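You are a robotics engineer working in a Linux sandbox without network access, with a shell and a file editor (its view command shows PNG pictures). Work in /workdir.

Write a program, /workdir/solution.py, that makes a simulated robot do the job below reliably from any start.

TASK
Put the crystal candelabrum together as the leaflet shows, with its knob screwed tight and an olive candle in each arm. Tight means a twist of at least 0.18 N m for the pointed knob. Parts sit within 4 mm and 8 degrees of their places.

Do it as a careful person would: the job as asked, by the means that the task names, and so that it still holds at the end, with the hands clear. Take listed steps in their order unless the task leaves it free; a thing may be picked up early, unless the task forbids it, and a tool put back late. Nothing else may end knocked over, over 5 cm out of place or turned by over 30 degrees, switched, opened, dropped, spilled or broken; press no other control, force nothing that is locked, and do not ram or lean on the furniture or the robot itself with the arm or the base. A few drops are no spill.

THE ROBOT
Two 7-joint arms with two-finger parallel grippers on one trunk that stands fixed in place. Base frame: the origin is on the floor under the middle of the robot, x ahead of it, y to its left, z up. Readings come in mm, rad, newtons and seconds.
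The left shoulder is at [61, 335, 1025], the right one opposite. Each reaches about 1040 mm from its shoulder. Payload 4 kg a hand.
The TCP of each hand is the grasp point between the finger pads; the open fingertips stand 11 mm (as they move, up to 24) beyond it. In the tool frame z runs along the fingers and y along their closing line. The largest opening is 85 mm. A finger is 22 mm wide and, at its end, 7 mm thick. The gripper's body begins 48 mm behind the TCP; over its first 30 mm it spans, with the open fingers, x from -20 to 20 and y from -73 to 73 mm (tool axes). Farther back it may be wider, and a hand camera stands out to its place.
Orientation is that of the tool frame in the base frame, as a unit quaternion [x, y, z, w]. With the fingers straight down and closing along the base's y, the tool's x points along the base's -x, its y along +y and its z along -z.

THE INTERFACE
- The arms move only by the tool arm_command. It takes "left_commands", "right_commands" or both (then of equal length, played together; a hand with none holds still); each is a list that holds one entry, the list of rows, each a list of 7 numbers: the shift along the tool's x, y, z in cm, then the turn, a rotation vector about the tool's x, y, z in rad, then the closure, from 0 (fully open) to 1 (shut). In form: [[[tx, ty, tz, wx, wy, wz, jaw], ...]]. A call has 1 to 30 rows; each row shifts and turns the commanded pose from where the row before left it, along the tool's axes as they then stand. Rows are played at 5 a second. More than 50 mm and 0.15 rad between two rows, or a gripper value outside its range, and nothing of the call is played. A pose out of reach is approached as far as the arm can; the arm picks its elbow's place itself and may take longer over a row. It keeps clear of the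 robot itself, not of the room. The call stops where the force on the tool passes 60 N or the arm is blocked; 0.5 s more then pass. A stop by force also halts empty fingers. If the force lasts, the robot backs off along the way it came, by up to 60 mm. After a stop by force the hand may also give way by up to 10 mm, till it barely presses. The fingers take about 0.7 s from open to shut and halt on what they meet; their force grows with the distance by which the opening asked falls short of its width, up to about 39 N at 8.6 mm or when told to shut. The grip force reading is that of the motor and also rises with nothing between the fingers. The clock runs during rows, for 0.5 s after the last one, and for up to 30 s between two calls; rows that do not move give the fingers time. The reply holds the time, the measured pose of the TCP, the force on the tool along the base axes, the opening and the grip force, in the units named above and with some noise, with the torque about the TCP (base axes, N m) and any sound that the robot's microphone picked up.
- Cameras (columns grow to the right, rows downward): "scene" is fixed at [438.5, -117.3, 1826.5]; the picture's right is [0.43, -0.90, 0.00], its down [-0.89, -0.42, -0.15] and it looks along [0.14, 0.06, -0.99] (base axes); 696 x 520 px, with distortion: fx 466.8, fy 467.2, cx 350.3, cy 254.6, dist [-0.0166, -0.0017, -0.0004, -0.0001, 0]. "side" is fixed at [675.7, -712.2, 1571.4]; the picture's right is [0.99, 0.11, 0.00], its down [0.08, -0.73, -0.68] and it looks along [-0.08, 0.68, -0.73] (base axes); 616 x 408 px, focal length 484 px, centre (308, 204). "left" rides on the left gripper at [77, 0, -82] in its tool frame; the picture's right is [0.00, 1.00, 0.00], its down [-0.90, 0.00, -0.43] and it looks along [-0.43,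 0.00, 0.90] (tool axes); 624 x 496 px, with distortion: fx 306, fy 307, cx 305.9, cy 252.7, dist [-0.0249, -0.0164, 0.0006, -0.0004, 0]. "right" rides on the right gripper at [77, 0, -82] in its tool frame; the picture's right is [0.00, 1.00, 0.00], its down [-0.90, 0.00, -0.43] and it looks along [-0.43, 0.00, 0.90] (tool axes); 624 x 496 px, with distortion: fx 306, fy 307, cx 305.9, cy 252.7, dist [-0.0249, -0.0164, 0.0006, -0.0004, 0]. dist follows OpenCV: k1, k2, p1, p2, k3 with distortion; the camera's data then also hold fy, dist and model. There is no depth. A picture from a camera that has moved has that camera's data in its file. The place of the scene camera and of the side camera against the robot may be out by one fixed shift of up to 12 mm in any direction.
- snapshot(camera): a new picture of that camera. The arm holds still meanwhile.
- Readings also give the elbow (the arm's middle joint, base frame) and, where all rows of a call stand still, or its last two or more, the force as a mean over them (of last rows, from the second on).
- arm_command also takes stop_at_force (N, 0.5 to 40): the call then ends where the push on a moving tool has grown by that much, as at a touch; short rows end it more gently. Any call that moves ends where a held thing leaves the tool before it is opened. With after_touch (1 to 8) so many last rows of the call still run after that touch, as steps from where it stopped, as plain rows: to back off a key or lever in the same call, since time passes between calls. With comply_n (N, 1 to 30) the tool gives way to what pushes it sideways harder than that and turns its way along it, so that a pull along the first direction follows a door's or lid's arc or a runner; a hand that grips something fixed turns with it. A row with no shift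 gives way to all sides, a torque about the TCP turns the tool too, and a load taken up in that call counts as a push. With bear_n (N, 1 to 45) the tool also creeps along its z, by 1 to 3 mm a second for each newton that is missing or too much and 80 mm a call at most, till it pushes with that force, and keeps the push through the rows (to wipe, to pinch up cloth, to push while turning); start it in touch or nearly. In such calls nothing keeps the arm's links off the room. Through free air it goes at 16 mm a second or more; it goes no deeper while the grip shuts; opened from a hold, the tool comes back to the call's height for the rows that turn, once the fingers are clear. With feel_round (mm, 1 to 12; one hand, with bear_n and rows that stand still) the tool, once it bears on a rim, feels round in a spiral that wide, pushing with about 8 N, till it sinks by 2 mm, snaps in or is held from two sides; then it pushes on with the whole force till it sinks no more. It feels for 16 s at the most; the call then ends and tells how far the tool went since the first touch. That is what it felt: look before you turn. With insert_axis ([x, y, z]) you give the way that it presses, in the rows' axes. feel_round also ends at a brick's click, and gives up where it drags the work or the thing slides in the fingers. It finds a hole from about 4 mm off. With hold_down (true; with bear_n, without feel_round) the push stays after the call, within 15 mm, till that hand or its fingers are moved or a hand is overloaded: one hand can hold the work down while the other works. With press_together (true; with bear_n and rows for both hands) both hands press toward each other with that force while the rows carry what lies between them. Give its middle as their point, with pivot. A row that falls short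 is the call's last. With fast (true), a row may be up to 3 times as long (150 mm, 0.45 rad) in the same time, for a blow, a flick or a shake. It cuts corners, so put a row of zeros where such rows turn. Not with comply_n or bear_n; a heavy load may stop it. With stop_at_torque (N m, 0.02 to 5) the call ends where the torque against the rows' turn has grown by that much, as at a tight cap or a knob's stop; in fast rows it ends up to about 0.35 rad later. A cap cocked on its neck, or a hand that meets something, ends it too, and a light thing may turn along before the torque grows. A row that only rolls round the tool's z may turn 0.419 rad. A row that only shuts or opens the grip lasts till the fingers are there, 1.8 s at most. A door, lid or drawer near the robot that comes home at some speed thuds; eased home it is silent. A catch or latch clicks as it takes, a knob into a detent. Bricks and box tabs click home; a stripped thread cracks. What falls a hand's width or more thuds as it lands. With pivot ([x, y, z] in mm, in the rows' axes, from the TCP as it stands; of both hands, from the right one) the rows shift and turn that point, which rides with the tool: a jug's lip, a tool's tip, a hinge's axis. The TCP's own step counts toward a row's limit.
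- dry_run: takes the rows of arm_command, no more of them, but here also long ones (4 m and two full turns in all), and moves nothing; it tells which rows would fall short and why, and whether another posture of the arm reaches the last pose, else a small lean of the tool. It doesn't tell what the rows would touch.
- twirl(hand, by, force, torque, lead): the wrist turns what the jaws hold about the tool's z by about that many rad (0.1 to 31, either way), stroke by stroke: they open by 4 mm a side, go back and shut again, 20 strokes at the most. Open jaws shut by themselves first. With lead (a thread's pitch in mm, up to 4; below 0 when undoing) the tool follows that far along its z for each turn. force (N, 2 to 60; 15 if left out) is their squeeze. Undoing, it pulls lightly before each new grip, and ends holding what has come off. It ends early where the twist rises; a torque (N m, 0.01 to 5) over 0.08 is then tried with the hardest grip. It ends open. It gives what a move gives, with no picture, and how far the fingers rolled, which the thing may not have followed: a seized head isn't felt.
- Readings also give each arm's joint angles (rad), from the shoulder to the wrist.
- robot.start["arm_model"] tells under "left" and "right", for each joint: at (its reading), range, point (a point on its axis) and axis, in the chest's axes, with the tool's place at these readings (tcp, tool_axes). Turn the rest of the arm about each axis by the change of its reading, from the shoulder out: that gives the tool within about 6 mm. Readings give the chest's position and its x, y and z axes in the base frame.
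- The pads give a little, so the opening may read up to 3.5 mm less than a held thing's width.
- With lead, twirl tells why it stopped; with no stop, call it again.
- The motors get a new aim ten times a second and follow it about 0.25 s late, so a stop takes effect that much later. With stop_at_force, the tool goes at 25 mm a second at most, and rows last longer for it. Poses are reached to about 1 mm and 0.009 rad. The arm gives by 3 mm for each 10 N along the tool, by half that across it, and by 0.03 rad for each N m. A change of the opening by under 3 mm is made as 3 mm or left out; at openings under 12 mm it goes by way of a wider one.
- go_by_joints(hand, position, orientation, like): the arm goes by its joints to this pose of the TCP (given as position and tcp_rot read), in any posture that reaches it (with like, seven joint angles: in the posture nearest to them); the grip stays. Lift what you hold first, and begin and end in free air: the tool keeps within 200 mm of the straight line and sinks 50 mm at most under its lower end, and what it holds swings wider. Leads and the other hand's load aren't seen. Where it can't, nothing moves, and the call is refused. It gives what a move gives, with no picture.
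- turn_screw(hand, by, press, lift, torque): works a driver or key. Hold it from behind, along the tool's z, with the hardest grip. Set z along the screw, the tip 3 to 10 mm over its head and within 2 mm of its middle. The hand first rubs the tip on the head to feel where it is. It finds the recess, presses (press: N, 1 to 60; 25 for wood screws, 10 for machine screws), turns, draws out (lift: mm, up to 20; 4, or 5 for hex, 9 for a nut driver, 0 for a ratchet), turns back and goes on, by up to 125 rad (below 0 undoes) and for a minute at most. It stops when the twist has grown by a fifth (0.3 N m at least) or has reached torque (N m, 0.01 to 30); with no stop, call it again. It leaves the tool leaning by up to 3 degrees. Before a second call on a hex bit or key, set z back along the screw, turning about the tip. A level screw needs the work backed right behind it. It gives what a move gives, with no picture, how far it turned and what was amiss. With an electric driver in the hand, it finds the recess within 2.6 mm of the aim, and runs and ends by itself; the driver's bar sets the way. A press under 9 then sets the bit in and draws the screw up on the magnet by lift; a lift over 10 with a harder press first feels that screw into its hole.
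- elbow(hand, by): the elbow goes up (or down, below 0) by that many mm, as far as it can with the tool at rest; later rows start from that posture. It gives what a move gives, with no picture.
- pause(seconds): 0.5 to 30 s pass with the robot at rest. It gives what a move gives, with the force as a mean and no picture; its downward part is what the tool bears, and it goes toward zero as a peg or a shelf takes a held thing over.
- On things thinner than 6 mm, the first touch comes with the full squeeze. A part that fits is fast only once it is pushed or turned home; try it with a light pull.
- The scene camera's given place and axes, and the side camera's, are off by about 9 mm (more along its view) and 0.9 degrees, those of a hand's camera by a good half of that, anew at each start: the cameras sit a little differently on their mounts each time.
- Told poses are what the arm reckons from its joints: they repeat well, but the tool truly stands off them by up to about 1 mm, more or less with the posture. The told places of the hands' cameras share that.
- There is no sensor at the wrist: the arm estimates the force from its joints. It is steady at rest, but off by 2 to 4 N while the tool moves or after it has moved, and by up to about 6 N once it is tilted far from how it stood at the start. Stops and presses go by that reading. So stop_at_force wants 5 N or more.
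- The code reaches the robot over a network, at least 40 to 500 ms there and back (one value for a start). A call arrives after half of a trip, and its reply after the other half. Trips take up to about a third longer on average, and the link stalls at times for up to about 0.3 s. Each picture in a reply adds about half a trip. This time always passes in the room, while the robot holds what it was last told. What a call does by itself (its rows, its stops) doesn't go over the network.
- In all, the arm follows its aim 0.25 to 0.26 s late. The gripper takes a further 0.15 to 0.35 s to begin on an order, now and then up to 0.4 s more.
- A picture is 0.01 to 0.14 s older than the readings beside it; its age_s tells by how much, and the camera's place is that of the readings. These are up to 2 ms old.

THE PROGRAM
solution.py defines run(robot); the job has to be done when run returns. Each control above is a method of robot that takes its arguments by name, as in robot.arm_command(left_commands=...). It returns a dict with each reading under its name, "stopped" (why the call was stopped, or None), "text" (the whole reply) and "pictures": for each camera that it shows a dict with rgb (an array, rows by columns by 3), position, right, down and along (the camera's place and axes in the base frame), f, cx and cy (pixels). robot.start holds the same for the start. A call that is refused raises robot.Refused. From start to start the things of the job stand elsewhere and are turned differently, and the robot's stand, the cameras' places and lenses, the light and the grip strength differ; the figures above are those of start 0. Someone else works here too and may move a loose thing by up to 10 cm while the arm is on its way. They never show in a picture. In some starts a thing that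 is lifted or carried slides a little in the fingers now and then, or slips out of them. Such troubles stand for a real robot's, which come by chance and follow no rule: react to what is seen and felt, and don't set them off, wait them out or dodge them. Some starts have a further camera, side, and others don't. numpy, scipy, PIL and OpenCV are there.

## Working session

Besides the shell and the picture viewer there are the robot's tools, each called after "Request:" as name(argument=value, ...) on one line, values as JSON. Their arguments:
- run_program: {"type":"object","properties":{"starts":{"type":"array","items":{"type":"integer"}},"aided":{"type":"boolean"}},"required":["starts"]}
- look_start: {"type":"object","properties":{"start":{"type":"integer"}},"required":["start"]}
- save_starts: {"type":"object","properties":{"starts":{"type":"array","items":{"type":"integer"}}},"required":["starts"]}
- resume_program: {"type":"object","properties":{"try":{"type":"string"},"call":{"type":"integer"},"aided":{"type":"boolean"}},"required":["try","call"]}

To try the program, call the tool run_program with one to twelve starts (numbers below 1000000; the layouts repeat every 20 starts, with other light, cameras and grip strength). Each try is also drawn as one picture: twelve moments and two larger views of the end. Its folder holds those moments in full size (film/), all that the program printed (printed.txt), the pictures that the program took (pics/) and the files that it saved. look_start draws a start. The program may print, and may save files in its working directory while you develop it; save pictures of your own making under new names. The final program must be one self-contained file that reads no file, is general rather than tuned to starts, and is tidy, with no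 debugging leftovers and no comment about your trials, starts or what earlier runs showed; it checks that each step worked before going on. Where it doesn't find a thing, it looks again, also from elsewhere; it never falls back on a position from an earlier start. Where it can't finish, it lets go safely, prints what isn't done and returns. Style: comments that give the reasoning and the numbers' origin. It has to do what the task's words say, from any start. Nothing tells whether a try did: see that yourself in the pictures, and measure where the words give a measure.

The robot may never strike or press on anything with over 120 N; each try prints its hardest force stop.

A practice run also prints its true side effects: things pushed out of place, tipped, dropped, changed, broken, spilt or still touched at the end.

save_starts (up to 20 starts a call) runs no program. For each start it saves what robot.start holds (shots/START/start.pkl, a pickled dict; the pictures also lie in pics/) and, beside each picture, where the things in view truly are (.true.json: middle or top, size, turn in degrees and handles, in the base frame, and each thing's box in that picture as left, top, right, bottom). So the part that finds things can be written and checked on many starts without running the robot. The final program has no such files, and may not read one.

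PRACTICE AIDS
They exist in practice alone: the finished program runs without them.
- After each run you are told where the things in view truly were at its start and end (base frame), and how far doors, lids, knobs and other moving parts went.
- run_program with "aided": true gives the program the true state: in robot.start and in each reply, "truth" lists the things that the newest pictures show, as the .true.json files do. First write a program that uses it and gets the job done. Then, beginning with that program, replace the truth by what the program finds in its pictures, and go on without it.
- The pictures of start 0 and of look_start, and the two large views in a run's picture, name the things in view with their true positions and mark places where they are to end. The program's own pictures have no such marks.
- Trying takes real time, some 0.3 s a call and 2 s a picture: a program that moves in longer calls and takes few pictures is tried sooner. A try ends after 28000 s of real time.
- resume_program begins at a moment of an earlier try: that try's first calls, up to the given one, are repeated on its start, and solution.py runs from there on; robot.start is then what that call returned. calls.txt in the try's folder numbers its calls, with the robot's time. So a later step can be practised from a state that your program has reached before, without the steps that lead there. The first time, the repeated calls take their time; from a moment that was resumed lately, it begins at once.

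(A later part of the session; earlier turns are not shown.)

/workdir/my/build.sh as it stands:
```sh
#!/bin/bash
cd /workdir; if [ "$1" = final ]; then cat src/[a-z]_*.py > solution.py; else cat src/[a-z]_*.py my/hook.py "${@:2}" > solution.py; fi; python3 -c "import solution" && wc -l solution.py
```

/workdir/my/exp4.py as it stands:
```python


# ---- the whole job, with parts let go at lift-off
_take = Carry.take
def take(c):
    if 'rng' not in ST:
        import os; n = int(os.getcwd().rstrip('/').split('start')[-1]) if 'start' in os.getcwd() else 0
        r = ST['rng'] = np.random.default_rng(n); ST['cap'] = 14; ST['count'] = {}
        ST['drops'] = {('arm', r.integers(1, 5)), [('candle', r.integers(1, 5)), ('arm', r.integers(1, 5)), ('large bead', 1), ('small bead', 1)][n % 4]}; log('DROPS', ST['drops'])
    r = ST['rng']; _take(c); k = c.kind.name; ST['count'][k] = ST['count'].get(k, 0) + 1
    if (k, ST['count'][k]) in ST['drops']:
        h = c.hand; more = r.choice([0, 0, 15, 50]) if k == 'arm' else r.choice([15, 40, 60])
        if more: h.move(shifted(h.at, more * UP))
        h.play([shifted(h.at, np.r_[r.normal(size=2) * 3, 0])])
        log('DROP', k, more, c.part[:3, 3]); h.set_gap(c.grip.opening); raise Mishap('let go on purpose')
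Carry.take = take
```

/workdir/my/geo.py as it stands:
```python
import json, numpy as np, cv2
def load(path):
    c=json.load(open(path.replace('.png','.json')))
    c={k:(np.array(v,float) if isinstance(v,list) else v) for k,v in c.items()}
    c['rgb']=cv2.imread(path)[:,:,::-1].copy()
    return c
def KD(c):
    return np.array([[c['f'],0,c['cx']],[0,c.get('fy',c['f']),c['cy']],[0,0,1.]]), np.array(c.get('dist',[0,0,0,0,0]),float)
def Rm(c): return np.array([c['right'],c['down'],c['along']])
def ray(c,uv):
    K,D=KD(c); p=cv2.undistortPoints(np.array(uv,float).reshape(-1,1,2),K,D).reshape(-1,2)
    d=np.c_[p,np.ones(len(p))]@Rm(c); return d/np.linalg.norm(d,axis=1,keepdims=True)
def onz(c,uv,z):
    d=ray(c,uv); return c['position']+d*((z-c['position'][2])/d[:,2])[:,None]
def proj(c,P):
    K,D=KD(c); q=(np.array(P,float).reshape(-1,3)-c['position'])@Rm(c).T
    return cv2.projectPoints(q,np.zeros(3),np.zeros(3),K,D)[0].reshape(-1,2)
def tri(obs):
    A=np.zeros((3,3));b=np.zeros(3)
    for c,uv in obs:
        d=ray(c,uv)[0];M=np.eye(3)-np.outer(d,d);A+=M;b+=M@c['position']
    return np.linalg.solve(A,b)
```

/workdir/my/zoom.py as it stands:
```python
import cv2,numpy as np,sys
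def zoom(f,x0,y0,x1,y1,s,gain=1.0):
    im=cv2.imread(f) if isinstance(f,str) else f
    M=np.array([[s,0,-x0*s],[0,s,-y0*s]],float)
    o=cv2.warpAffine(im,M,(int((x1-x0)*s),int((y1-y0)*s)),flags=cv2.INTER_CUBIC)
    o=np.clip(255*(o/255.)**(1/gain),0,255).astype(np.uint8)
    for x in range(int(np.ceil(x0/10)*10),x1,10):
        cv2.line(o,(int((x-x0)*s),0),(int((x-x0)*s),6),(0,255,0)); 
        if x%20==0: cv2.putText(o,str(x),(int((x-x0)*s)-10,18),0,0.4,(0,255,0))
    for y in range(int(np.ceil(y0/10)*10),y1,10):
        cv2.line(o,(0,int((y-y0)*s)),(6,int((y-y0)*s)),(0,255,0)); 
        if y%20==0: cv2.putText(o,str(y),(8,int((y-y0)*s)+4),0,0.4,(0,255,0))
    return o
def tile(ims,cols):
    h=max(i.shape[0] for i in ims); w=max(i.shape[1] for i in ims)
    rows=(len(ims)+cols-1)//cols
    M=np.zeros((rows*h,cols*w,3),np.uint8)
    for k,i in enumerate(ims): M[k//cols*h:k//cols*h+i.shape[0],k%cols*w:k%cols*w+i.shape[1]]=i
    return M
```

```bash
cd /workdir; grep -v "^ *[0-9]* *[0-9]*       " /tmp/mock2/log.txt | cut -c1-200 | sed -n 16,45p; grep -n -A12 "PLAN.*candle" /tmp/mock2/log.txt | cut -c1-200 | grep -v "arm \[" | sed -n 1,40p
```

```text
  85   121   aim True [-0.  -0.   0.1] [ 0.  0. -0.]
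  86   127   lower True [ 0.1  0.1 -0.3] F [0 0 0]
  90   131   shows True [-0.3  0.2  0. ] s0.57
  91   131 PLAN 0.4s small bead  (0, 0, 18) right from [ 660. -136.  765.] [-158.6   10.     0. ] to [605.  -9. 857.] [-112.5   10.     0. ]
  93   135   pre d [1.7 2.5 0. ] [-1.5  0.   0. ] s1.28 j7 3
  97   141   took gap 30.3 grip 0 held [ 0.  0. -0.]
  98   143    ! arm_command the held thing left the tool []
  98   143 MISHAP Mishap: the held thing left the tool
 126   170 stock 2.8s base [605.1 -10.  746.7] 0.05 off [0.1 1.4 0.1] mat [ 520.1 -370. ] [870.1 350. ] missing {}
 127   170 PLAN 0.1s small bead  (0, 0, 18) left from [786. -38. 761.] [298.4 -49.6  -1.8] to [605.  -9. 857.] [202.5  40.    0. ]
 129   176   pre d [ 2.7 -3.3 -1.1] [-150.8   66.6   92.9] s1.05 j7 -132
 133   183   took gap 30.3 grip 0 held [-0.  0. -0.]
 135   189   part d [-1.4 -0.6 -0.1] [-0.1  0.6 -0.2] s0.54 j7 -73
 135   189   guide d [-0.6 -2.6  0. ] [604.7 -11.4 746.7] yaw 0.0 s0.98
 138   193   aim True [-0.  0. -0.] [ 0.1  0.1 -0.1]
 139   198   lower True [-0.   0.1 -4.1] F [0 0 0]
 143   202   shows True [0.4 0.4 0. ] s1.59
 145   207 PLAN 0.6s knob  (0, 0, 12) right from [ 575. -134.  759.] [-74.7   0.    0. ] to [605. -11. 899.] [-75.   0.   0.]
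 147   210   pre d [0.2 1.2 0. ] [0.4 0.  0. ] s1.41 j7 84
 151   217   took gap 26.2 grip 0 held [ 0.   0.  -0.1]
 153   220   part d [-0.1  0.3 -0.1] [-0.  -0.  -0.2] s0.70 j7 74
 153   220   guide d [0.4 3.2 0. ] [605.1  -8.2 746.7] yaw 0.0 s0.94
 156   224   aim True [-0.1 -0.  -0. ] [ 0.  0. -0.]
 157   227   lower True [-0.1 -0.  -0. ] F [0 0 0]
 160   407    ! twirl the twist at the wrist rose to the torque asked for []
 161   467    ! twirl the twist at the wrist rose to the torque asked for []
 161   467   tight [605.1  -8.6 919.1]
 165   471   shows True [ 0.  -0.5  0. ] s1.07
 167   475 PLAN 0.4s arm  (65.6, 0, 58) left from [565. 249. 788.] [23.2 14.   2.6] to [627.  -9. 837.] [112.5  15.    0. ]
 169   478   pre d [-0.3 -0.4  0. ] [-90.2   2.7   0. ] s1.19 j7 149
280: 515   995 PLAN 0.9s candle  (0, 0, 85) right from [ 560. -309.  805.] [-150.1   19.9   -0.2] to [694. -10. 884.] [-150.4   18.3   -1.1]
281- 517   999   pre d [1.2 0.3 0. ] [ 0.  -0.3  0.1] s0.99 j7 34
282- 521  1006   took gap 12.9 grip 0 held [-0.1  0.   0. ]
283- 522  1007    ! arm_command the held thing left the tool []
284- 522  1007 MISHAP Mishap: the held thing left the tool
285- 550  1034 stock 5.9s base [605.1 -10.  746.7] 0.05 off [0.1 1.4 0.1] mat [ 520.1 -370. ] [870.1 350. ] missing {}
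286- 550  1034       candle [ 625. -309.  805.]  s1.15; candle [ 560. -229.  805.]  s1.06; candle [ 625. -229.  805.]  s0.93; candle [ 624. -185.  752.] LYING s1.98
287: 552  1037 PLAN 0.6s candle  (0, 0, 85) right from [ 560. -229.  805.] [-120.    20.1   -0.1] to [694. -10. 884.] [-135.6   18.6   -1.5]
288- 554  1040   pre d [1.1 0.7 0. ] [-0.  -0.4  0.4] s0.99 j7 59
289- 558  1048   took gap 12.9 grip 0 held [ 0.  0. -0.]
290- 560  1051   part d [-0.4 -0.3 -0. ] [-0.  -0.1  0.1] s0.33 j7 22
291- 560  1051   guide d [0. 0. 0.] [692.4  -9.6 835.1] yaw -0.1 s0.68
292- 563  1056   aim True [-0.1  0.1 -0. ] [-0.  -0.1  0. ]
293- 564  1060   lower True [-0.3  0.1 -0.4] F [0 0 0]
294- 568  1064   shows True [0.4 0.7 0. ] s0.80
295: 569  1064 PLAN 0.5s candle  (0, 0, 85) right from [ 625. -229.  805.] [-120.    15.2   -0.1] to [605.  80. 884.] [-119.4   13.3    1. ]
296- 571  1068   pre d [0.5 0.1 0. ] [-0.  -0.1  0.2] s1.06 j7 57
297- 575  1075   took gap 12.9 grip 0 held [ 0.   0.  -0.1]
298- 577  1080   part d [0.2 0.2 0. ] [ 0.   0.2 -0.4] s0.53 j7 26
299- 577  1080   guide d [0.  0.1 0. ] [605.3  78.4 835.1] yaw 90.3 s0.75
300- 580  1084   aim True [ 0.  -0.  -0.1] [0. 0. 0.]
301- 581  1088   lower True [-0.3 -0.  -0.6] F [0 0 0]
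302- 585  1093   shows True [-0.2 -0.9  0. ] s0.87
303: 586  1093 PLAN 0.5s candle  (0, 0, 85) right from [ 625. -309.  805.] [-120.     9.7    0.3] to [606. -98. 884.] [-120.    11.7   -1. ]
304- 588  1097   pre d [0.1 0.1 0. ] [-0.   0.  -0.5] s1.19 j7 62
305- 592  1105   took gap 12.9 grip 0 held [0. 0. 0.]
306- 594  1108   part d [-0.4 -0.4 -0. ] [ 0.   0.5 -0.5] s0.50 j7 43
307- 594  1108   guide d [0.2 0.3 0. ] [605.8 -95.6 835.1] yaw -89.8 s0.80
308- 597  1113   aim True [ 0.   0.  -0.1] [-0.  -0.  -0.1]
309- 598  1115   lower True [-0.3  0.  21.8] F [0 0 0]
310- 599  1116   withdraw True [-0.3  0.  30. ] F [0 0 0]
311- 601  1118   part d [0.8 1.4 0. ] [ 0.  -0.4  0.7] s0.41 j7 43
312- 601  1118   guide d [0.1 0.1 0. ] [605.9 -95.5 835.1] yaw -89.8 s0.77
313- 601  1118    toward [ 0.9 -0.5  0. ]
314- 604  1123   aim True [ 0. -0.  0.] [ 0.  -0.  -0.1]
315- 605  1125   lower True [-1.3  0.6 21.8] F [0 0 0]
--
320: 613  1135 PLAN 0.2s candle  (0, 0, 85) right from [ 624. -185.  752.] [-178.2   43.7   -3.1] to [516.  -9. 884.] [-253.1  -44.5   -2.7]
321- 615  1140   pre d [ 0.3  0.1 -0.1] [ 95.6  28.  -86.6] s2.05 j7 -19
322- 619  1147   took gap 12.9 grip 0 held [0. 0. 0.]
```

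```bash
cd /workdir; my/build.sh dev my/exp4.py; cp -r src my/src_025
```

```text
1858 solution.py
```

Request:
run_program(starts=[72,73,74,75,76,77,78,79])

```text
start 72: the program ran to its end; ended at 1273 s after 702 calls; force stops 0; side effects: none; picture: runs/025_start72/film.png
truly, at the start (base frame, mm): large crystal bead middle [670.0, 125.0, 771.0], turned -90.0 degrees; small crystal bead middle [660.0, -135.0, 763.0], turned -90.0 degrees; slotted hub middle [575.0, 125.0, 756.0], turned -90.0 degrees; candle arm middle [751.0, 266.0, 781.0], turned -90.0 degrees; candle arm middle [689.0, 266.0, 781.0], turned -90.0 degrees; candle arm middle [627.0, 266.0, 781.0], turned -90.0 degrees; candle arm middle [565.0, 266.0, 781.0], turned -90.0 degrees; crystal drip ring middle [710.0, -220.0, 750.0], turned -90.0 degrees; crystal drip ring middle [710.0, -315.0, 750.0], turned -90.0 degrees; crystal drip ring middle [792.0, -220.0, 750.0], turned -90.0 degrees; crystal drip ring middle [792.0, -315.0, 750.0], turned -90.0 degrees; olive candle middle [560.0, -230.0, 807.0], turned -90.0 degrees; olive candle middle [560.0, -310.0, 807.0], turned -90.0 degrees; olive candle middle [625.0, -230.0, 807.0], turned -90.0 degrees; olive candle middle [625.0, -310.0, 807.0], turned -90.0 degrees; pointed knob middle [575.0, -135.0, 763.0], turned -90.0 degrees
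truly, at the end (base frame, mm): large crystal bead middle [606.0, -9.0, 807.0], turned -91.0 degrees; small crystal bead middle [606.0, -10.0, 873.0], turned -90.0 degrees; slotted hub middle [606.0, -10.0, 844.0], turned -90.0 degrees; candle arm middle [545.0, -10.0, 869.0], turned -180.0 degrees; candle arm middle [606.0, 50.0, 869.0], turned 90.0 degrees; candle arm middle [606.0, -71.0, 869.0], turned -90.0 degrees; candle arm middle [667.0, -10.0, 869.0], turned 0.0 degrees; crystal drip ring middle [606.0, 79.0, 884.0], turned -91.0 degrees; crystal drip ring middle [696.0, -10.0, 884.0], turned -121.0 degrees; crystal drip ring middle [606.0, -100.0, 884.0], turned -90.0 degrees; crystal drip ring middle [516.0, -10.0, 884.0], turned 1.0 degrees; olive candle middle [697.0, -10.0, 945.0], turned -105.0 degrees; olive candle middle [560.0, -310.0, 807.0], turned -90.0 degrees; olive candle middle [606.0, 81.0, 945.0], turned -90.0 degrees; olive candle middle [606.0, -102.0, 945.0], turned -90.0 degrees; pointed knob middle [605.0, -10.0, 909.0], turned 179.0 degrees
arm: let go on purpose
arm: the fingers closed to 0.0 mm, which is not the arm
arm: the fingers closed to 0.0 mm, which is not the arm
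arm: stopped in row 3 (left hand): the held thing left the tool; the commanded pose is now the measured one
candle: no loose candle is to be seen
candle: no loose candle is to be seen
candle: no loose candle is to be seen
candle: no loose candle is to be seen
candle: no loose candle is to be seen
candle: no loose candle is to be seen
candle: no loose candle is to be seen
candle: no loose candle is to be seen
stopped: gave up on the candle; not in place: 1 candle

start 73: the program ran to its end; ended at 815 s after 400 calls; force stops 0; side effects: none; picture: runs/025_start73/film.png
truly, at the start (base frame, mm): large crystal bead middle [670.0, 125.0, 771.0], turned -90.0 degrees; small crystal bead middle [660.0, -135.0, 763.0], turned -90.0 degrees; slotted hub middle [575.0, 125.0, 756.0], turned -90.0 degrees; candle arm middle [751.0, 266.0, 781.0], turned -90.0 degrees; candle arm middle [689.0, 266.0, 781.0], turned -90.0 degrees; candle arm middle [627.0, 266.0, 781.0], turned -90.0 degrees; candle arm middle [565.0, 266.0, 781.0], turned -90.0 degrees; crystal drip ring middle [710.0, -220.0, 750.0], turned -90.0 degrees; crystal drip ring middle [710.0, -315.0, 750.0], turned -90.0 degrees; crystal drip ring middle [792.0, -220.0, 750.0], turned -90.0 degrees; crystal drip ring middle [792.0, -315.0, 750.0], turned -90.0 degrees; olive candle middle [560.0, -230.0, 807.0], turned -90.0 degrees; olive candle middle [560.0, -310.0, 807.0], turned -90.0 degrees; olive candle middle [625.0, -230.0, 807.0], turned -90.0 degrees; olive candle middle [625.0, -310.0, 807.0], turned -90.0 degrees; pointed knob middle [575.0, -135.0, 763.0], turned -90.0 degrees
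truly, at the end (base frame, mm): large crystal bead middle [605.0, -10.0, 807.0], turned -90.0 degrees; small crystal bead middle [606.0, -10.0, 873.0], turned -91.0 degrees; slotted hub middle [606.0, -10.0, 844.0], turned -90.0 degrees; candle arm middle [545.0, -11.0, 869.0], turned -180.0 degrees; candle arm middle [606.0, 50.0, 869.0], turned 90.0 degrees; candle arm middle [606.0, -71.0, 869.0], turned -90.0 degrees; candle arm middle [666.0, -10.0, 869.0], turned 0.0 degrees; crystal drip ring middle [606.0, 79.0, 884.0], turned -91.0 degrees; crystal drip ring middle [695.0, -10.0, 884.0], turned -112.0 degrees; crystal drip ring middle [607.0, -100.0, 884.0], turned -90.0 degrees; crystal drip ring middle [517.0, -11.0, 884.0], turned -90.0 degrees; olive candle middle [606.0, 81.0, 945.0], turned -90.0 degrees; olive candle middle [697.0, -10.0, 945.0], turned -90.0 degrees; olive candle middle [607.0, -102.0, 945.0], turned -90.0 degrees; olive candle middle [515.0, -10.0, 945.0], turned -90.0 degrees; pointed knob middle [605.0, -10.0, 909.0], turned -121.0 degrees
arm: let go on purpose
done: the candelabrum is together

start 74: the program ran to its end; ended at 1032 s after 440 calls; force stops 0; side effects: none; picture: runs/025_start74/film.png
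truly, at the start (base frame, mm): large crystal bead middle [670.0, 125.0, 771.0], turned -90.0 degrees; small crystal bead middle [660.0, -135.0, 763.0], turned -90.0 degrees; slotted hub middle [575.0, 125.0, 756.0], turned -90.0 degrees; candle arm middle [751.0, 266.0, 781.0], turned -90.0 degrees; candle arm middle [689.0, 266.0, 781.0], turned -90.0 degrees; candle arm middle [627.0, 266.0, 781.0], turned -90.0 degrees; candle arm middle [565.0, 266.0, 781.0], turned -90.0 degrees; crystal drip ring middle [710.0, -220.0, 750.0], turned -90.0 degrees; crystal drip ring middle [710.0, -315.0, 750.0], turned -90.0 degrees; crystal drip ring middle [792.0, -220.0, 750.0], turned -90.0 degrees; crystal drip ring middle [792.0, -315.0, 750.0], turned -90.0 degrees; olive candle middle [560.0, -230.0, 807.0], turned -90.0 degrees; olive candle middle [560.0, -310.0, 807.0], turned -90.0 degrees; olive candle middle [625.0, -230.0, 807.0], turned -90.0 degrees; olive candle middle [625.0, -310.0, 807.0], turned -90.0 degrees; pointed knob middle [575.0, -135.0, 763.0], turned -90.0 degrees
truly, at the end (base frame, mm): large crystal bead middle [606.0, -10.0, 807.0], turned -91.0 degrees; small crystal bead middle [606.0, -10.0, 873.0], turned -91.0 degrees; slotted hub middle [605.0, -10.0, 844.0], turned -91.0 degrees; candle arm middle [545.0, -10.0, 869.0], turned 179.0 degrees; candle arm middle [605.0, -71.0, 869.0], turned -91.0 degrees; candle arm middle [606.0, 51.0, 869.0], turned 89.0 degrees; candle arm middle [666.0, -11.0, 869.0], turned -1.0 degrees; crystal drip ring middle [607.0, 79.0, 884.0], turned -88.0 degrees; crystal drip ring middle [695.0, -11.0, 884.0], turned -114.0 degrees; crystal drip ring middle [517.0, -9.0, 884.0], turned -93.0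 degrees; crystal drip ring middle [605.0, -99.0, 884.0], turned -92.0 degrees; olive candle middle [607.0, 81.0, 945.0], turned -90.0 degrees; olive candle middle [697.0, -11.0, 945.0], turned -92.0 degrees; olive candle middle [514.0, -9.0, 945.0], turned -91.0 degrees; olive candle middle [605.0, -101.0, 945.0], turned -91.0 degrees; pointed knob middle [605.0, -10.0, 909.0], turned -125.0 degrees
large bead: let go on purpose
arm: let go on purpose
done: the candelabrum is together

start 75: the program ran to its end; ended at 995 s after 488 calls; force stops 0; side effects: none; picture: runs/025_start75/film.png
truly, at the start (base frame, mm): large crystal bead middle [670.0, 125.0, 771.0], turned -90.0 degrees; small crystal bead middle [660.0, -135.0, 763.0], turned -90.0 degrees; slotted hub middle [575.0, 125.0, 756.0], turned -90.0 degrees; candle arm middle [751.0, 266.0, 781.0], turned -90.0 degrees; candle arm middle [689.0, 266.0, 781.0], turned -90.0 degrees; candle arm middle [627.0, 266.0, 781.0], turned -90.0 degrees; candle arm middle [565.0, 266.0, 781.0], turned -90.0 degrees; crystal drip ring middle [710.0, -220.0, 750.0], turned -90.0 degrees; crystal drip ring middle [710.0, -315.0, 750.0], turned -90.0 degrees; crystal drip ring middle [792.0, -220.0, 750.0], turned -90.0 degrees; crystal drip ring middle [792.0, -315.0, 750.0], turned -90.0 degrees; olive candle middle [560.0, -230.0, 807.0], turned -90.0 degrees; olive candle middle [560.0, -310.0, 807.0], turned -90.0 degrees; olive candle middle [625.0, -230.0, 807.0], turned -90.0 degrees; olive candle middle [625.0, -310.0, 807.0], turned -90.0 degrees; pointed knob middle [575.0, -135.0, 763.0], turned -90.0 degrees
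truly, at the end (base frame, mm): large crystal bead middle [605.0, -9.0, 807.0], turned -90.0 degrees; small crystal bead middle [606.0, -10.0, 873.0], turned -135.0 degrees; slotted hub middle [606.0, -10.0, 844.0], turned -90.0 degrees; candle arm middle [606.0, 51.0, 869.0], turned 90.0 degrees; candle arm middle [606.0, -71.0, 869.0], turned -90.0 degrees; candle arm middle [545.0, -10.0, 869.0], turned -180.0 degrees; candle arm middle [666.0, -10.0, 869.0], turned 0.0 degrees; crystal drip ring middle [606.0, 79.0, 884.0], turned -90.0 degrees; crystal drip ring middle [695.0, -10.0, 884.0], turned -119.0 degrees; crystal drip ring middle [606.0, -99.0, 884.0], turned -86.0 degrees; crystal drip ring middle [517.0, -10.0, 884.0], turned -90.0 degrees; olive candle middle [606.0, -101.0, 945.0], turned -90.0 degrees; olive candle middle [514.0, -10.0, 945.0], turned -90.0 degrees; olive candle middle [606.0, 82.0, 945.0], turned -90.0 degrees; olive candle middle [697.0, -10.0, 945.0], turned -76.0 degrees; pointed knob middle [605.0, -10.0, 909.0], turned -158.0 degrees
hub: the hub is not where it was
small bead: let go on purpose
arm: let go on purpose
done: the candelabrum is together

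start 76: the program ran to its end; ended at 1044 s after 469 calls; force stops 0; side effects: none; picture: runs/025_start76/film.png
truly, at the start (base frame, mm): large crystal bead middle [670.0, 125.0, 771.0], turned -90.0 degrees; small crystal bead middle [660.0, -135.0, 763.0], turned -90.0 degrees; slotted hub middle [575.0, 125.0, 756.0], turned -90.0 degrees; candle arm middle [751.0, 266.0, 781.0], turned -90.0 degrees; candle arm middle [689.0, 266.0, 781.0], turned -90.0 degrees; candle arm middle [627.0, 266.0, 781.0], turned -90.0 degrees; candle arm middle [565.0, 266.0, 781.0], turned -90.0 degrees; crystal drip ring middle [710.0, -220.0, 750.0], turned -90.0 degrees; crystal drip ring middle [710.0, -315.0, 750.0], turned -90.0 degrees; crystal drip ring middle [792.0, -220.0, 750.0], turned -90.0 degrees; crystal drip ring middle [792.0, -315.0, 750.0], turned -90.0 degrees; olive candle middle [560.0, -230.0, 807.0], turned -90.0 degrees; olive candle middle [560.0, -310.0, 807.0], turned -90.0 degrees; olive candle middle [625.0, -230.0, 807.0], turned -90.0 degrees; olive candle middle [625.0, -310.0, 807.0], turned -90.0 degrees; pointed knob middle [575.0, -135.0, 763.0], turned -90.0 degrees
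truly, at the end (base frame, mm): large crystal bead middle [606.0, -11.0, 807.0], turned -90.0 degrees; small crystal bead middle [606.0, -10.0, 873.0], turned -90.0 degrees; slotted hub middle [606.0, -11.0, 844.0], turned -90.0 degrees; candle arm middle [606.0, -71.0, 869.0], turned -90.0 degrees; candle arm middle [545.0, -11.0, 869.0], turned -180.0 degrees; candle arm middle [606.0, 50.0, 869.0], turned 90.0 degrees; candle arm middle [666.0, -11.0, 869.0], turned 0.0 degrees; crystal drip ring middle [695.0, -11.0, 884.0], turned -91.0 degrees; crystal drip ring middle [605.0, 78.0, 884.0], turned -91.0 degrees; crystal drip ring middle [517.0, -10.0, 884.0], turned -91.0 degrees; crystal drip ring middle [605.0, -99.0, 884.0], turned -88.0 degrees; olive candle middle [512.0, -9.0, 945.0], turned -164.0 degrees; olive candle middle [606.0, -102.0, 945.0], turned -91.0 degrees; olive candle middle [606.0, 81.0, 945.0], turned -89.0 degrees; olive candle middle [697.0, -11.0, 945.0], turned -76.0 degrees; pointed knob middle [605.0, -10.0, 909.0], turned -140.0 degrees
arm: let go on purpose
arm: the arm was leaning on something
candle: let go on purpose
done: the candelabrum is together
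while parking the hands: the right hand fell short of its aim by 42 mm

start 77: the program ran to its end; ended at 1349 s after 665 calls; force stops 0; side effects: none; picture: runs/025_start77/film.png
truly, at the start (base frame, mm): large crystal bead middle [670.0, 125.0, 771.0], turned -90.0 degrees; small crystal bead middle [660.0, -135.0, 763.0], turned -90.0 degrees; slotted hub middle [575.0, 125.0, 756.0], turned -90.0 degrees; candle arm middle [751.0, 266.0, 781.0], turned -90.0 degrees; candle arm middle [689.0, 266.0, 781.0], turned -90.0 degrees; candle arm middle [627.0, 266.0, 781.0], turned -90.0 degrees; candle arm middle [565.0, 266.0, 781.0], turned -90.0 degrees; crystal drip ring middle [710.0, -220.0, 750.0], turned -90.0 degrees; crystal drip ring middle [710.0, -315.0, 750.0], turned -90.0 degrees; crystal drip ring middle [792.0, -220.0, 750.0], turned -90.0 degrees; crystal drip ring middle [792.0, -315.0, 750.0], turned -90.0 degrees; olive candle middle [560.0, -230.0, 807.0], turned -90.0 degrees; olive candle middle [560.0, -310.0, 807.0], turned -90.0 degrees; olive candle middle [625.0, -230.0, 807.0], turned -90.0 degrees; olive candle middle [625.0, -310.0, 807.0], turned -90.0 degrees; pointed knob middle [575.0, -135.0, 763.0], turned -90.0 degrees
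truly, at the end (base frame, mm): large crystal bead middle [605.0, -10.0, 807.0], turned -90.0 degrees; small crystal bead middle [606.0, -10.0, 873.0], turned -90.0 degrees; slotted hub middle [606.0, -10.0, 844.0], turned -90.0 degrees; candle arm middle [606.0, 51.0, 869.0], turned 90.0 degrees; candle arm middle [545.0, -10.0, 869.0], turned 180.0 degrees; candle arm middle [667.0, -10.0, 869.0], turned 0.0 degrees; candle arm middle [606.0, -71.0, 869.0], turned -90.0 degrees; crystal drip ring middle [605.0, -99.0, 884.0], turned -89.0 degrees; crystal drip ring middle [696.0, -10.0, 884.0], turned -113.0 degrees; crystal drip ring middle [517.0, -9.0, 884.0], turned -96.0 degrees; crystal drip ring middle [605.0, 79.0, 884.0], turned -38.0 degrees; olive candle middle [607.0, 81.0, 945.0], turned -89.0 degrees; olive candle middle [698.0, -10.0, 945.0], turned -90.0 degrees; olive candle middle [515.0, -10.0, 945.0], turned -89.0 degrees; olive candle middle [606.0, -101.0, 945.0], turned -90.0 degrees; pointed knob middle [605.0, -10.0, 909.0], turned -140.0 degrees
arm: let go on purpose
arm: let go on purpose
arm: the arm was leaning on something
while laying it down: there is no room on the mat
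arm: the arm is not where it was
arm: no arm can be taken as it lies
arm: the arm is not where it was
arm: no arm can be taken as it lies
arm: the arm is not where it was
ring: stopped in row 6 (right hand): the held thing left the tool; the commanded pose is now the measured one
done: the candelabrum is together

start 78: the program ran to its end; ended at 952 s after 498 calls; force stops 0; side effects: none; picture: runs/025_start78/film.png
truly, at the start (base frame, mm): large crystal bead middle [670.0, 125.0, 771.0], turned -90.0 degrees; small crystal bead middle [660.0, -135.0, 763.0], turned -90.0 degrees; slotted hub middle [575.0, 125.0, 756.0], turned -90.0 degrees; candle arm middle [751.0, 266.0, 781.0], turned -90.0 degrees; candle arm middle [689.0, 266.0, 781.0], turned -90.0 degrees; candle arm middle [627.0, 266.0, 781.0], turned -90.0 degrees; candle arm middle [565.0, 266.0, 781.0], turned -90.0 degrees; crystal drip ring middle [710.0, -220.0, 750.0], turned -90.0 degrees; crystal drip ring middle [710.0, -315.0, 750.0], turned -90.0 degrees; crystal drip ring middle [792.0, -220.0, 750.0], turned -90.0 degrees; crystal drip ring middle [792.0, -315.0, 750.0], turned -90.0 degrees; olive candle middle [560.0, -230.0, 807.0], turned -90.0 degrees; olive candle middle [560.0, -310.0, 807.0], turned -90.0 degrees; olive candle middle [625.0, -230.0, 807.0], turned -90.0 degrees; olive candle middle [625.0, -310.0, 807.0], turned -90.0 degrees; pointed knob middle [575.0, -135.0, 763.0], turned -90.0 degrees
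truly, at the end (base frame, mm): large crystal bead middle [606.0, -10.0, 807.0], turned -90.0 degrees; small crystal bead middle [605.0, -9.0, 873.0], turned -89.0 degrees; slotted hub middle [606.0, -10.0, 844.0], turned -90.0 degrees; candle arm middle [606.0, 51.0, 869.0], turned 90.0 degrees; candle arm middle [606.0, -70.0, 869.0], turned -90.0 degrees; candle arm middle [545.0, -10.0, 869.0], turned 180.0 degrees; candle arm middle [666.0, -10.0, 869.0], turned 0.0 degrees; crystal drip ring middle [695.0, -10.0, 884.0], turned -152.0 degrees; crystal drip ring middle [605.0, 79.0, 884.0], turned -86.0 degrees; crystal drip ring middle [517.0, -9.0, 884.0], turned 1.0 degrees; crystal drip ring middle [606.0, -98.0, 884.0], turned -89.0 degrees; olive candle middle [606.0, -101.0, 945.0], turned -90.0 degrees; olive candle middle [697.0, -10.0, 945.0], turned -105.0 degrees; olive candle middle [514.0, -9.0, 945.0], turned -91.0 degrees; olive candle middle [606.0, 82.0, 945.0], turned -89.0 degrees; pointed knob middle [605.0, -10.0, 909.0], turned -97.0 degrees
large bead: let go on purpose
knob: the knob is not where it was
arm: let go on purpose
done: the candelabrum is together

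start 79: the program ran to its end; ended at 1125 s after 582 calls; force stops 0; side effects: cb arm3 on the floor; picture: runs/025_start79/film.png
truly, at the start (base frame, mm): large crystal bead middle [670.0, 125.0, 771.0], turned -90.0 degrees; small crystal bead middle [660.0, -135.0, 763.0], turned -90.0 degrees; slotted hub middle [575.0, 125.0, 756.0], turned -90.0 degrees; candle arm middle [751.0, 266.0, 781.0], turned -90.0 degrees; candle arm middle [689.0, 266.0, 781.0], turned -90.0 degrees; candle arm middle [627.0, 266.0, 781.0], turned -90.0 degrees; candle arm middle [565.0, 266.0, 781.0], turned -90.0 degrees; crystal drip ring middle [710.0, -220.0, 750.0], turned -90.0 degrees; crystal drip ring middle [710.0, -315.0, 750.0], turned -90.0 degrees; crystal drip ring middle [792.0, -220.0, 750.0], turned -90.0 degrees; crystal drip ring middle [792.0, -315.0, 750.0], turned -90.0 degrees; olive candle middle [560.0, -230.0, 807.0], turned -90.0 degrees; olive candle middle [560.0, -310.0, 807.0], turned -90.0 degrees; olive candle middle [625.0, -230.0, 807.0], turned -90.0 degrees; olive candle middle [625.0, -310.0, 807.0], turned -90.0 degrees; pointed knob middle [575.0, -135.0, 763.0], turned -90.0 degrees
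truly, at the end (base frame, mm): large crystal bead middle [606.0, -10.0, 807.0], turned -90.0 degrees; small crystal bead middle [606.0, -10.0, 873.0], turned -90.0 degrees; slotted hub middle [605.0, -10.0, 844.0], turned -180.0 degrees; candle arm middle [606.0, 51.0, 869.0], turned 90.0 degrees; candle arm middle [606.0, -70.0, 869.0], turned -90.0 degrees; candle arm middle [666.0, -10.0, 869.0], turned 0.0 degrees; candle arm middle [364.0, 114.0, 18.0], turned -42.0 degrees; crystal drip ring middle [710.0, -220.0, 750.0], turned -90.0 degrees; crystal drip ring middle [710.0, -315.0, 750.0], turned -90.0 degrees; crystal drip ring middle [792.0, -220.0, 750.0], turned -90.0 degrees; crystal drip ring middle [792.0, -315.0, 750.0], turned -90.0 degrees; olive candle middle [560.0, -230.0, 807.0], turned -90.0 degrees; olive candle middle [560.0, -310.0, 807.0], turned -90.0 degrees; olive candle middle [625.0, -230.0, 807.0], turned -90.0 degrees; olive candle middle [625.0, -310.0, 807.0], turned -90.0 degrees; pointed knob middle [605.0, -10.0, 909.0], turned -123.0 degrees
hub: the hub is not where it was
small bead: let go on purpose
small bead: the fingers closed to 35.5 mm, which is not the small bead
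small bead: the small bead does not show in its place
arm: let go on purpose
arm: no loose arm is to be seen
arm: no loose arm is to be seen
arm: no loose arm is to be seen
arm: no loose arm is to be seen
arm: no loose arm is to be seen
arm: no loose arm is to be seen
arm: no loose arm is to be seen
arm: no loose arm is to be seen
stopped: gave up on the arm; not in place: 1 arm, 4 ring, 4 candle
```

```bash
cd /workdir; grep -n "stock\|MISHAP\|DROP\|PLAN" runs/025_start72/log.txt | cut -c1-230; grep -A1 "stock" runs/025_start72/log.txt | grep -o "candle \[[^;]*" | head -40 | tr '\n' ';'
```

```text
1:  30    52 stock 3.8s base [604.4  -9.4 744.9] 0.09 off [ 0.9 -0.7  0.1] mat [ 524.4 -364.4] [864.4 345.6] missing {'small bead': 1, 'candle': 1}
3:  55    82 stock 8.3s base [604.4  -9.4 744.9] 0.09 off [ 0.9 -0.7  0.1] mat [ 524.4 -364.4] [864.4 345.6] missing {'candle': 1}
5:  56    82 PLAN 0.3s large bead  (0, 0, 27) right from [669. 126. 770.] [-158.5   40.     0. ] to [604.  -9. 781.] [-157.4   40.     0. ]
6:  56    82 DROPS {('candle', np.int64(4)), ('arm', np.int64(4))}
14:  74   122 PLAN 0.2s hub  (0, 0, 12) right from [574. 126. 757.] [-180.   25.    0.] to [604. -10. 833.] [-179.9   25.     0. ]
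22:  91   151 PLAN 0.3s small bead  (0, 0, 18) right from [ 659. -135.  763.] [-200.3   10.     0. ] to [604. -10. 855.] [-202.4   10.     0. ]
30: 111   181 PLAN 0.5s knob  (0, 0, 12) right from [ 574. -135.  757.] [-194.9    0.     0. ] to [605. -10. 897.] [-254.9    0.     0. ]
45: 134   415 PLAN 0.2s arm  (65.6, 0, 58) left from [565. 253. 786.] [23.2 14.   2.6] to [626. -10. 836.] [112.6  15.    0. ]
59: 159   451 PLAN 0.1s arm  (65.6, 0, 58) left from [627. 252. 786.] [157.2   9.   -2.5] to [605. -30. 836.] [157.2  10.    0. ]
72: 183   485 PLAN 0.1s arm  (65.6, 0, 58) left from [689. 253. 786.] [202.3   6.   -2.5] to [605.  13. 836.] [22.2  5.   0. ]
86: 206   523 PLAN 0.1s arm  (65.6, 0, 58) left from [751. 253. 786.] [156.6   9.   -2.5] to [584.  -9. 836.] [67.8 10.   0. ]
89: 213   536 DROP arm 0 [751.4 302.3 772.1]
90: 215   538 MISHAP <run_path>.Mishap: let go on purpose
91: 241   564 stock 11.8s base [604.4  -9.4 744.9] 0.09 off [ 0.9 -0.7  0.1] mat [ 524.4 -364.4] [864.4 345.6] missing {'candle': 1}
93: 241   564 NO PLAN 0.0s arm
94: 241   564 NO PLAN 0.1s arm
95: 241   564 NO PLAN 0.1s arm
96: 241   564 NO PLAN 0.1s arm
97: 241   564 NO PLAN 0.1s arm
98: 241   564 NO PLAN 0.1s arm
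99: 241   564 NO PLAN 0.1s arm
100: 241   564 NO PLAN 0.1s arm
101: 241   564 NO PLAN 0.1s arm
102: 241   564 NO PLAN 0.1s arm
103: 241   564 NO PLAN 0.1s arm
104: 241   564 NO PLAN 0.1s arm
105: 241   564 NO PLAN 0.1s arm
106: 241   564 NO PLAN 0.1s arm
107: 241   564 NO PLAN 0.1s arm
108: 241   564 NO PLAN 0.1s arm
109: 241   564 NO PLAN 0.1s arm
110: 241   564 NO PLAN 0.1s arm
111: 241   564 NO PLAN 0.1s arm
112: 241   564 NO PLAN 0.1s arm
113: 241   564 NO PLAN 0.1s arm
114: 241   564 NO PLAN 0.1s arm
115: 243   587 PLAN 0.2s arm MOVE (0, 0, 10) left from [784. 238. 758.] [134.7  20.2   3.5] to [673. 234. 748.] [41.4 32.8 -6.5]
117: 248   595 MISHAP <run_path>.Mishap: the fingers closed to 0.0 mm, which is not the arm
118: 276   623 stock 6.2s base [604.4  -9.4 744.9] 0.09 off [ 0.9 -0.7  0.1] mat [ 524.4 -364.4] [864.4 345.6] missing {'candle': 1}
120: 276   623 NO PLAN 0.0s arm
121: 276   623 NO PLAN 0.1s arm
122: 276   623 NO PLAN 0.1s arm
123: 276   623 NO PLAN 0.1s arm
124: 276   623 NO PLAN 0.1s arm
125: 276   623 NO PLAN 0.1s arm
126: 276   623 NO PLAN 0.1s arm
127: 276   623 NO PLAN 0.1s arm
128: 276   623 NO PLAN 0.1s arm
129: 276   623 NO PLAN 0.1s arm
130: 276   623 NO PLAN 0.1s arm
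131: 276   623 NO PLAN 0.1s arm
132: 276   623 NO PLAN 0.1s arm
133: 276   623 NO PLAN 0.1s arm
134: 276   623 NO PLAN 0.1s arm
135: 276   623 NO PLAN 0.1s arm
136: 276   623 NO PLAN 0.1s arm
137: 276   623 NO PLAN 0.1s arm
138: 276   623 NO PLAN 0.1s arm
139: 276   623 NO PLAN 0.1s arm
140: 276   623 NO PLAN 0.1s arm
141: 276   623 NO PLAN 0.1s arm
142: 278   639 PLAN 0.2s arm MOVE (0, 0, 10) left from [786. 242. 758.] [133.   17.5   6.4] to [673. 234. 748.] [41.4 32.8 -6.5]
144: 283   648 MISHAP <run_path>.Mishap: the fingers closed to 0.0 mm, which is not the arm
145: 311   677 stock 8.0s base [604.4  -9.4 744.9] 0.09 off [ 0.9 -0.7  0.1] mat [ 524.4 -364.4] [864.4 345.6] missing {'candle': 1}
147: 311   677 NO PLAN 0.0s arm
148: 311   677 NO PLAN 0.1s arm
149: 311   677 NO PLAN 0.1s arm
150: 311   677 NO PLAN 0.1s arm
151: 311   677 NO PLAN 0.1s arm
152: 311   677 NO PLAN 0.1s arm
153: 311   677 NO PLAN 0.1s arm
154: 311   677 NO PLAN 0.1s arm
155: 311   677 NO PLAN 0.1s arm
156: 311   677 NO PLAN 0.1s arm
157: 311   677 NO PLAN 0.1s arm
158: 311   677 NO PLAN 0.1s arm
159: 311   677 NO PLAN 0.1s arm
160: 311   677 NO PLAN 0.1s arm
161: 311   677 NO PLAN 0.1s arm
162: 311   677 NO PLAN 0.1s arm
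163: 311   677 NO PLAN 0.1s arm
164: 311   677 NO PLAN 0.1s arm
165: 311   677 NO PLAN 0.1s arm
166: 311   677 NO PLAN 0.1s arm
167: 311   677 NO PLAN 0.1s arm
168: 311   677 NO PLAN 0.1s arm
169: 313   696 PLAN 0.2s arm MOVE (0, 0, 10) left from [786. 240. 758.] [133.8  18.4   5.8] to [673. 234. 748.] [41.4 32.8 -6.5]
173: 325   718 PLAN 0.1s arm  (65.6, 0, 58) left from [610. 245. 759.] [ 20.9 -44.1  21.3] to [584.  -9. 836.] [67.8 20.   0. ]
178: 332   730 MISHAP <run_path>.Mishap: stopped in row 3 (left hand): the held thing left the tool; the commanded pose is now the measured one
179: 360   760 stock 14.4s base [604.4  -9.4 744.9] 0.09 off [ 0.9 -0.7  0.1] mat [ 524.4 -364.4] [864.4 345.6] missing {'candle': 1}
181: 362   779 PLAN 0.1s arm  (65.6, 0, 58) left from [596. 219. 758.] [ 74.3 -42.9 -25.7] to [584.  -9. 836.] [112.8  35.    0. ]
195: 388   820 PLAN 0.6s ring  (0, 0, 5) right from [ 711. -315.  750.] [-104.   15.   -0.] to [694.  -9. 879.] [-135.6   13.6   -1.5]
203: 405   848 PLAN 0.5s ring  (0, 0, 5) right from [ 710. -219.  750.] [-132.7   10.     0. ] to [605.  80. 879.] [-134.5    8.6    1.4]
211: 422   877 PLAN 0.4s ring  (0, 0, 5) right from [ 792. -219.  750.] [-165.1   15.     0. ] to [604. -98. 879.] [-165.8   15.5   -2. ]
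219: 439   906 PLAN 0.3s ring  (0, 0, 5) right from [ 792. -315.  750.] [-161.9   30.    -0. ] to [518. -10. 879.] [-73.2  29.5   2.2]
227: 459   940 PLAN 0.6s candle  (0, 0, 85) right from [ 560. -230.  803.] [-120.    20.    -0.1] to [694. -10. 882.] [-135.8   18.6   -1.5]
236: 479   972 PLAN 0.5s candle  (0, 0, 85) right from [ 625. -230.  803.] [-120.    15.1    0. ] to [606.  78. 882.] [-119.4   13.3    1. ]
244: 499  1005 PLAN 0.5s candle  (0, 0, 85) right from [ 626. -310.  803.] [-120.    10.1    0.2] to [605. -99. 882.] [-120.5   11.7   -1. ]
252: 518  1038 MISHAP <run_path>.Mishap: no loose candle is to be seen
253: 544  1065 stock 4.2s base [604.4  -9.4 744.9] 0.09 off [ 0.9 -0.7  0.1] mat [ 524.4 -364.4] [864.4 345.6] missing {'candle': 1}
256: 544  1065 MISHAP <run_path>.Mishap: no loose candle is to be seen
257: 570  1097 stock 4.2s base [604.4  -9.4 744.9] 0.09 off [ 0.9 -0.7  0.1] mat [ 524.4 -364.4] [864.4 345.6] missing {'candle': 1}
260: 570  1097 MISHAP <run_path>.Mishap: no loose candle is to be seen
261: 596  1127 stock 6.2s base [604.4  -9.4 744.9] 0.09 off [ 0.9 -0.7  0.1] mat [ 524.4 -364.4] [864.4 345.6] missing {'candle': 1}
264: 596  1127 MISHAP <run_path>.Mishap: no loose candle is to be seen
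265: 622  1160 stock 5.3s base [604.4  -9.4 744.9] 0.09 off [ 0.9 -0.7  0.1] mat [ 524.4 -364.4] [864.4 345.6] missing {'candle': 1}
268: 622  1160 MISHAP <run_path>.Mishap: no loose candle is to be seen
269: 648  1192 stock 6.8s base [604.4  -9.4 744.9] 0.09 off [ 0.9 -0.7  0.1] mat [ 524.4 -364.4] [864.4 345.6] missing {'candle': 1}
272: 648  1192 MISHAP <run_path>.Mishap: no loose candle is to be seen
273: 674  1227 stock 6.5s base [604.4  -9.4 744.9] 0.09 off [ 0.9 -0.7  0.1] mat [ 524.4 -364.4] [864.4 345.6] missing {'candle': 1}
276: 674  1227 MISHAP <run_path>.Mishap: no loose candle is to be seen
277: 700  1260 stock 7.5s base [604.4  -9.4 744.9] 0.09 off [ 0.9 -0.7  0.1] mat [ 524.4 -364.4] [864.4 345.6] missing {'candle': 1}
280: 700  1260 MISHAP <run_path>.Mishap: no loose candle is to be seen
candle [ 560. -230.  803.]  s0.66;candle [ 626. -310.  803.]  s0.63;candle [ 625. -230.  803.]  s0.52;candle [ 560. -230.  803.]  s0.94;candle [ 626. -310.  803.]  s0.95;candle [ 625. -230.  803.]  s1.09;candle [ 560. -230.  803.]  s0.97;candle [ 626. -310.  803.]  s1.07;candle [ 625. -230.  803.]  s1.15;candle [ 560. -230.  803.]  s1.17;candle [ 625. -310.  803.]  s1.19;candle [ 625. -230.  803.]  s1.13;candle [ 560. -230.  803.]  s0.89;candle [ 626. -310.  803.]  s0.98;candle [ 625. -229.  803.]  s0.97;candle [ 560. -230.  803.]  s0.92;candle [ 626. -310.  803.]  s1.08;candle [ 625. -230.  803.]  s1.24;
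```

```bash
cd /workdir; cat my/rv.py; cat my/dev.py
```

```text
"""show sights of a run: rv.py scale run:n,n,n run:n ...   (raw above, overlay below)"""
from dev import *
s=float(sys.argv[1]); ims=[]
for a in sys.argv[2:]:
    run,ns=a.split(':'); R=records(run)
    for n in map(int,ns.split(',')):
        r=[r for r in R if r['n']==n][0]; v=view_of(r); it=[(SHAPES[k],T) for k,T in r['items']]
        big=[i for i in it if i[0] is not BASE] or it
        uv=np.vstack([v.project(apply(T,S.corners)) for S,T in big]) if it else np.array([[0,0],[624,496]])
        b=(*np.maximum(uv.min(0)-25,0),*np.minimum(uv.max(0)+25,[624,496]))
        ims.append(vcat([label(show(v,it,s=s,box_=b,dots=False),'%s %d %s'%(run[-2:],n,r['tag'])),show(v,it,s=s,box_=b)]))
cv2.imwrite('/tmp/v.png',hcat(ims))
import sys,glob,json,os,time,pickle; sys.path.insert(0,'/workdir/my')
for _f in sorted(glob.glob('/workdir/src/[a-z]_*.py')): exec(compile(open(_f).read(),_f,'exec'))
from geo import load
from zoom import tile
from rect import hcat,vcat
np.set_printoptions(suppress=True,precision=2,linewidth=200)
SHAPES={k.name:k.shape for k in KINDS}|{'base':BASE,'cup':CUP}; KIND={k.name:k for k in KINDS}
class FakeHand:
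    def __init__(s,side,run=None):
        s.side=side; s.calibrated=False
        T=np.eye(4); a=np.radians(25.35); T[:3,:3]=np.array([[0,1,0],[-np.cos(a),0,-np.sin(a)],[-np.sin(a),0,np.cos(a)]]).T; T[:3,3]=[77,0,-82]
        s.told_mount=T; s.mount=T.copy()
_View=View
def View(hand,pic,gap,tool=None):
    hand.gap=gap; hand.at=camera_pose(pic)@inverse(hand.told_mount); v=_View(hand,pic)
    if tool is not None: v.tool=tool.copy()
    return v
def pics(run,side): return sorted(glob.glob(f'/workdir/runs/{run}/pics/*_{side}.png'))
def records(run):
    """views of a run that had the logging hook, each with .rec"""
    R=pickle.load(open(f'/workdir/runs/{run}/rec.pkl','rb')); out=[]
    for side in ('left','right'):
        rs=[r for r in R if r['side']==side]; fs=pics(run,side)
        for r,f in zip(rs,fs[len(fs)-len(rs):]):
            r['file']=f
    return R
def view_of(r):
    H=FakeHand(r['side']); H.told_mount=r['told']; H.mount=r['mount']; H.calibrated=True
    v=View(H,load(r['file']),r['gap'],r['tool']); v.rec=r; return v
def show(view,items,s=3,pad=20,box_=None,gain=1.25,free=False,dots=True):
    """items: (shape, T in base[, behind, masked])"""
    U=[view.edges(it[0],inverse(view.camera)@it[1],*it[2:])[1] for it in items]; uv=np.vstack(U) if U else np.zeros((0,2))
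    if box_ is None and not len(uv): box_=(0,0,624/s,496/s)
    x0,y0,x1,y1=box_ if box_ else (*np.maximum(uv.min(0)-pad,0),*np.minimum(uv.max(0)+pad,[624,496]))
    im=(255*(np.clip(view.rgb,0,255)/255)**(1/gain))[:,:,::-1].astype(np.uint8).copy()
    if free: im[...,2]=np.where(view.free>0,im[...,2],np.minimum(im[...,2].astype(int)+50,255))
    o=cv2.warpAffine(im,np.array([[s,0,-x0*s],[0,s,-y0*s]],float),(max(10,int((x1-x0)*s)),max(10,int((y1-y0)*s))),flags=cv2.INTER_CUBIC)
    for k,u in enumerate(U if dots else []):
      for p in (u-[x0,y0])*s:
        if np.all(abs(p)<5000): cv2.circle(o,(int(round(p[0]*8)),int(round(p[1]*8))),7,((0,255,0),(255,0,255))[k%2],-1,cv2.LINE_AA,3)
    return o
def label(im,t): cv2.putText(im,t,(2,12),0,0.42,(0,255,255),1); return im
```

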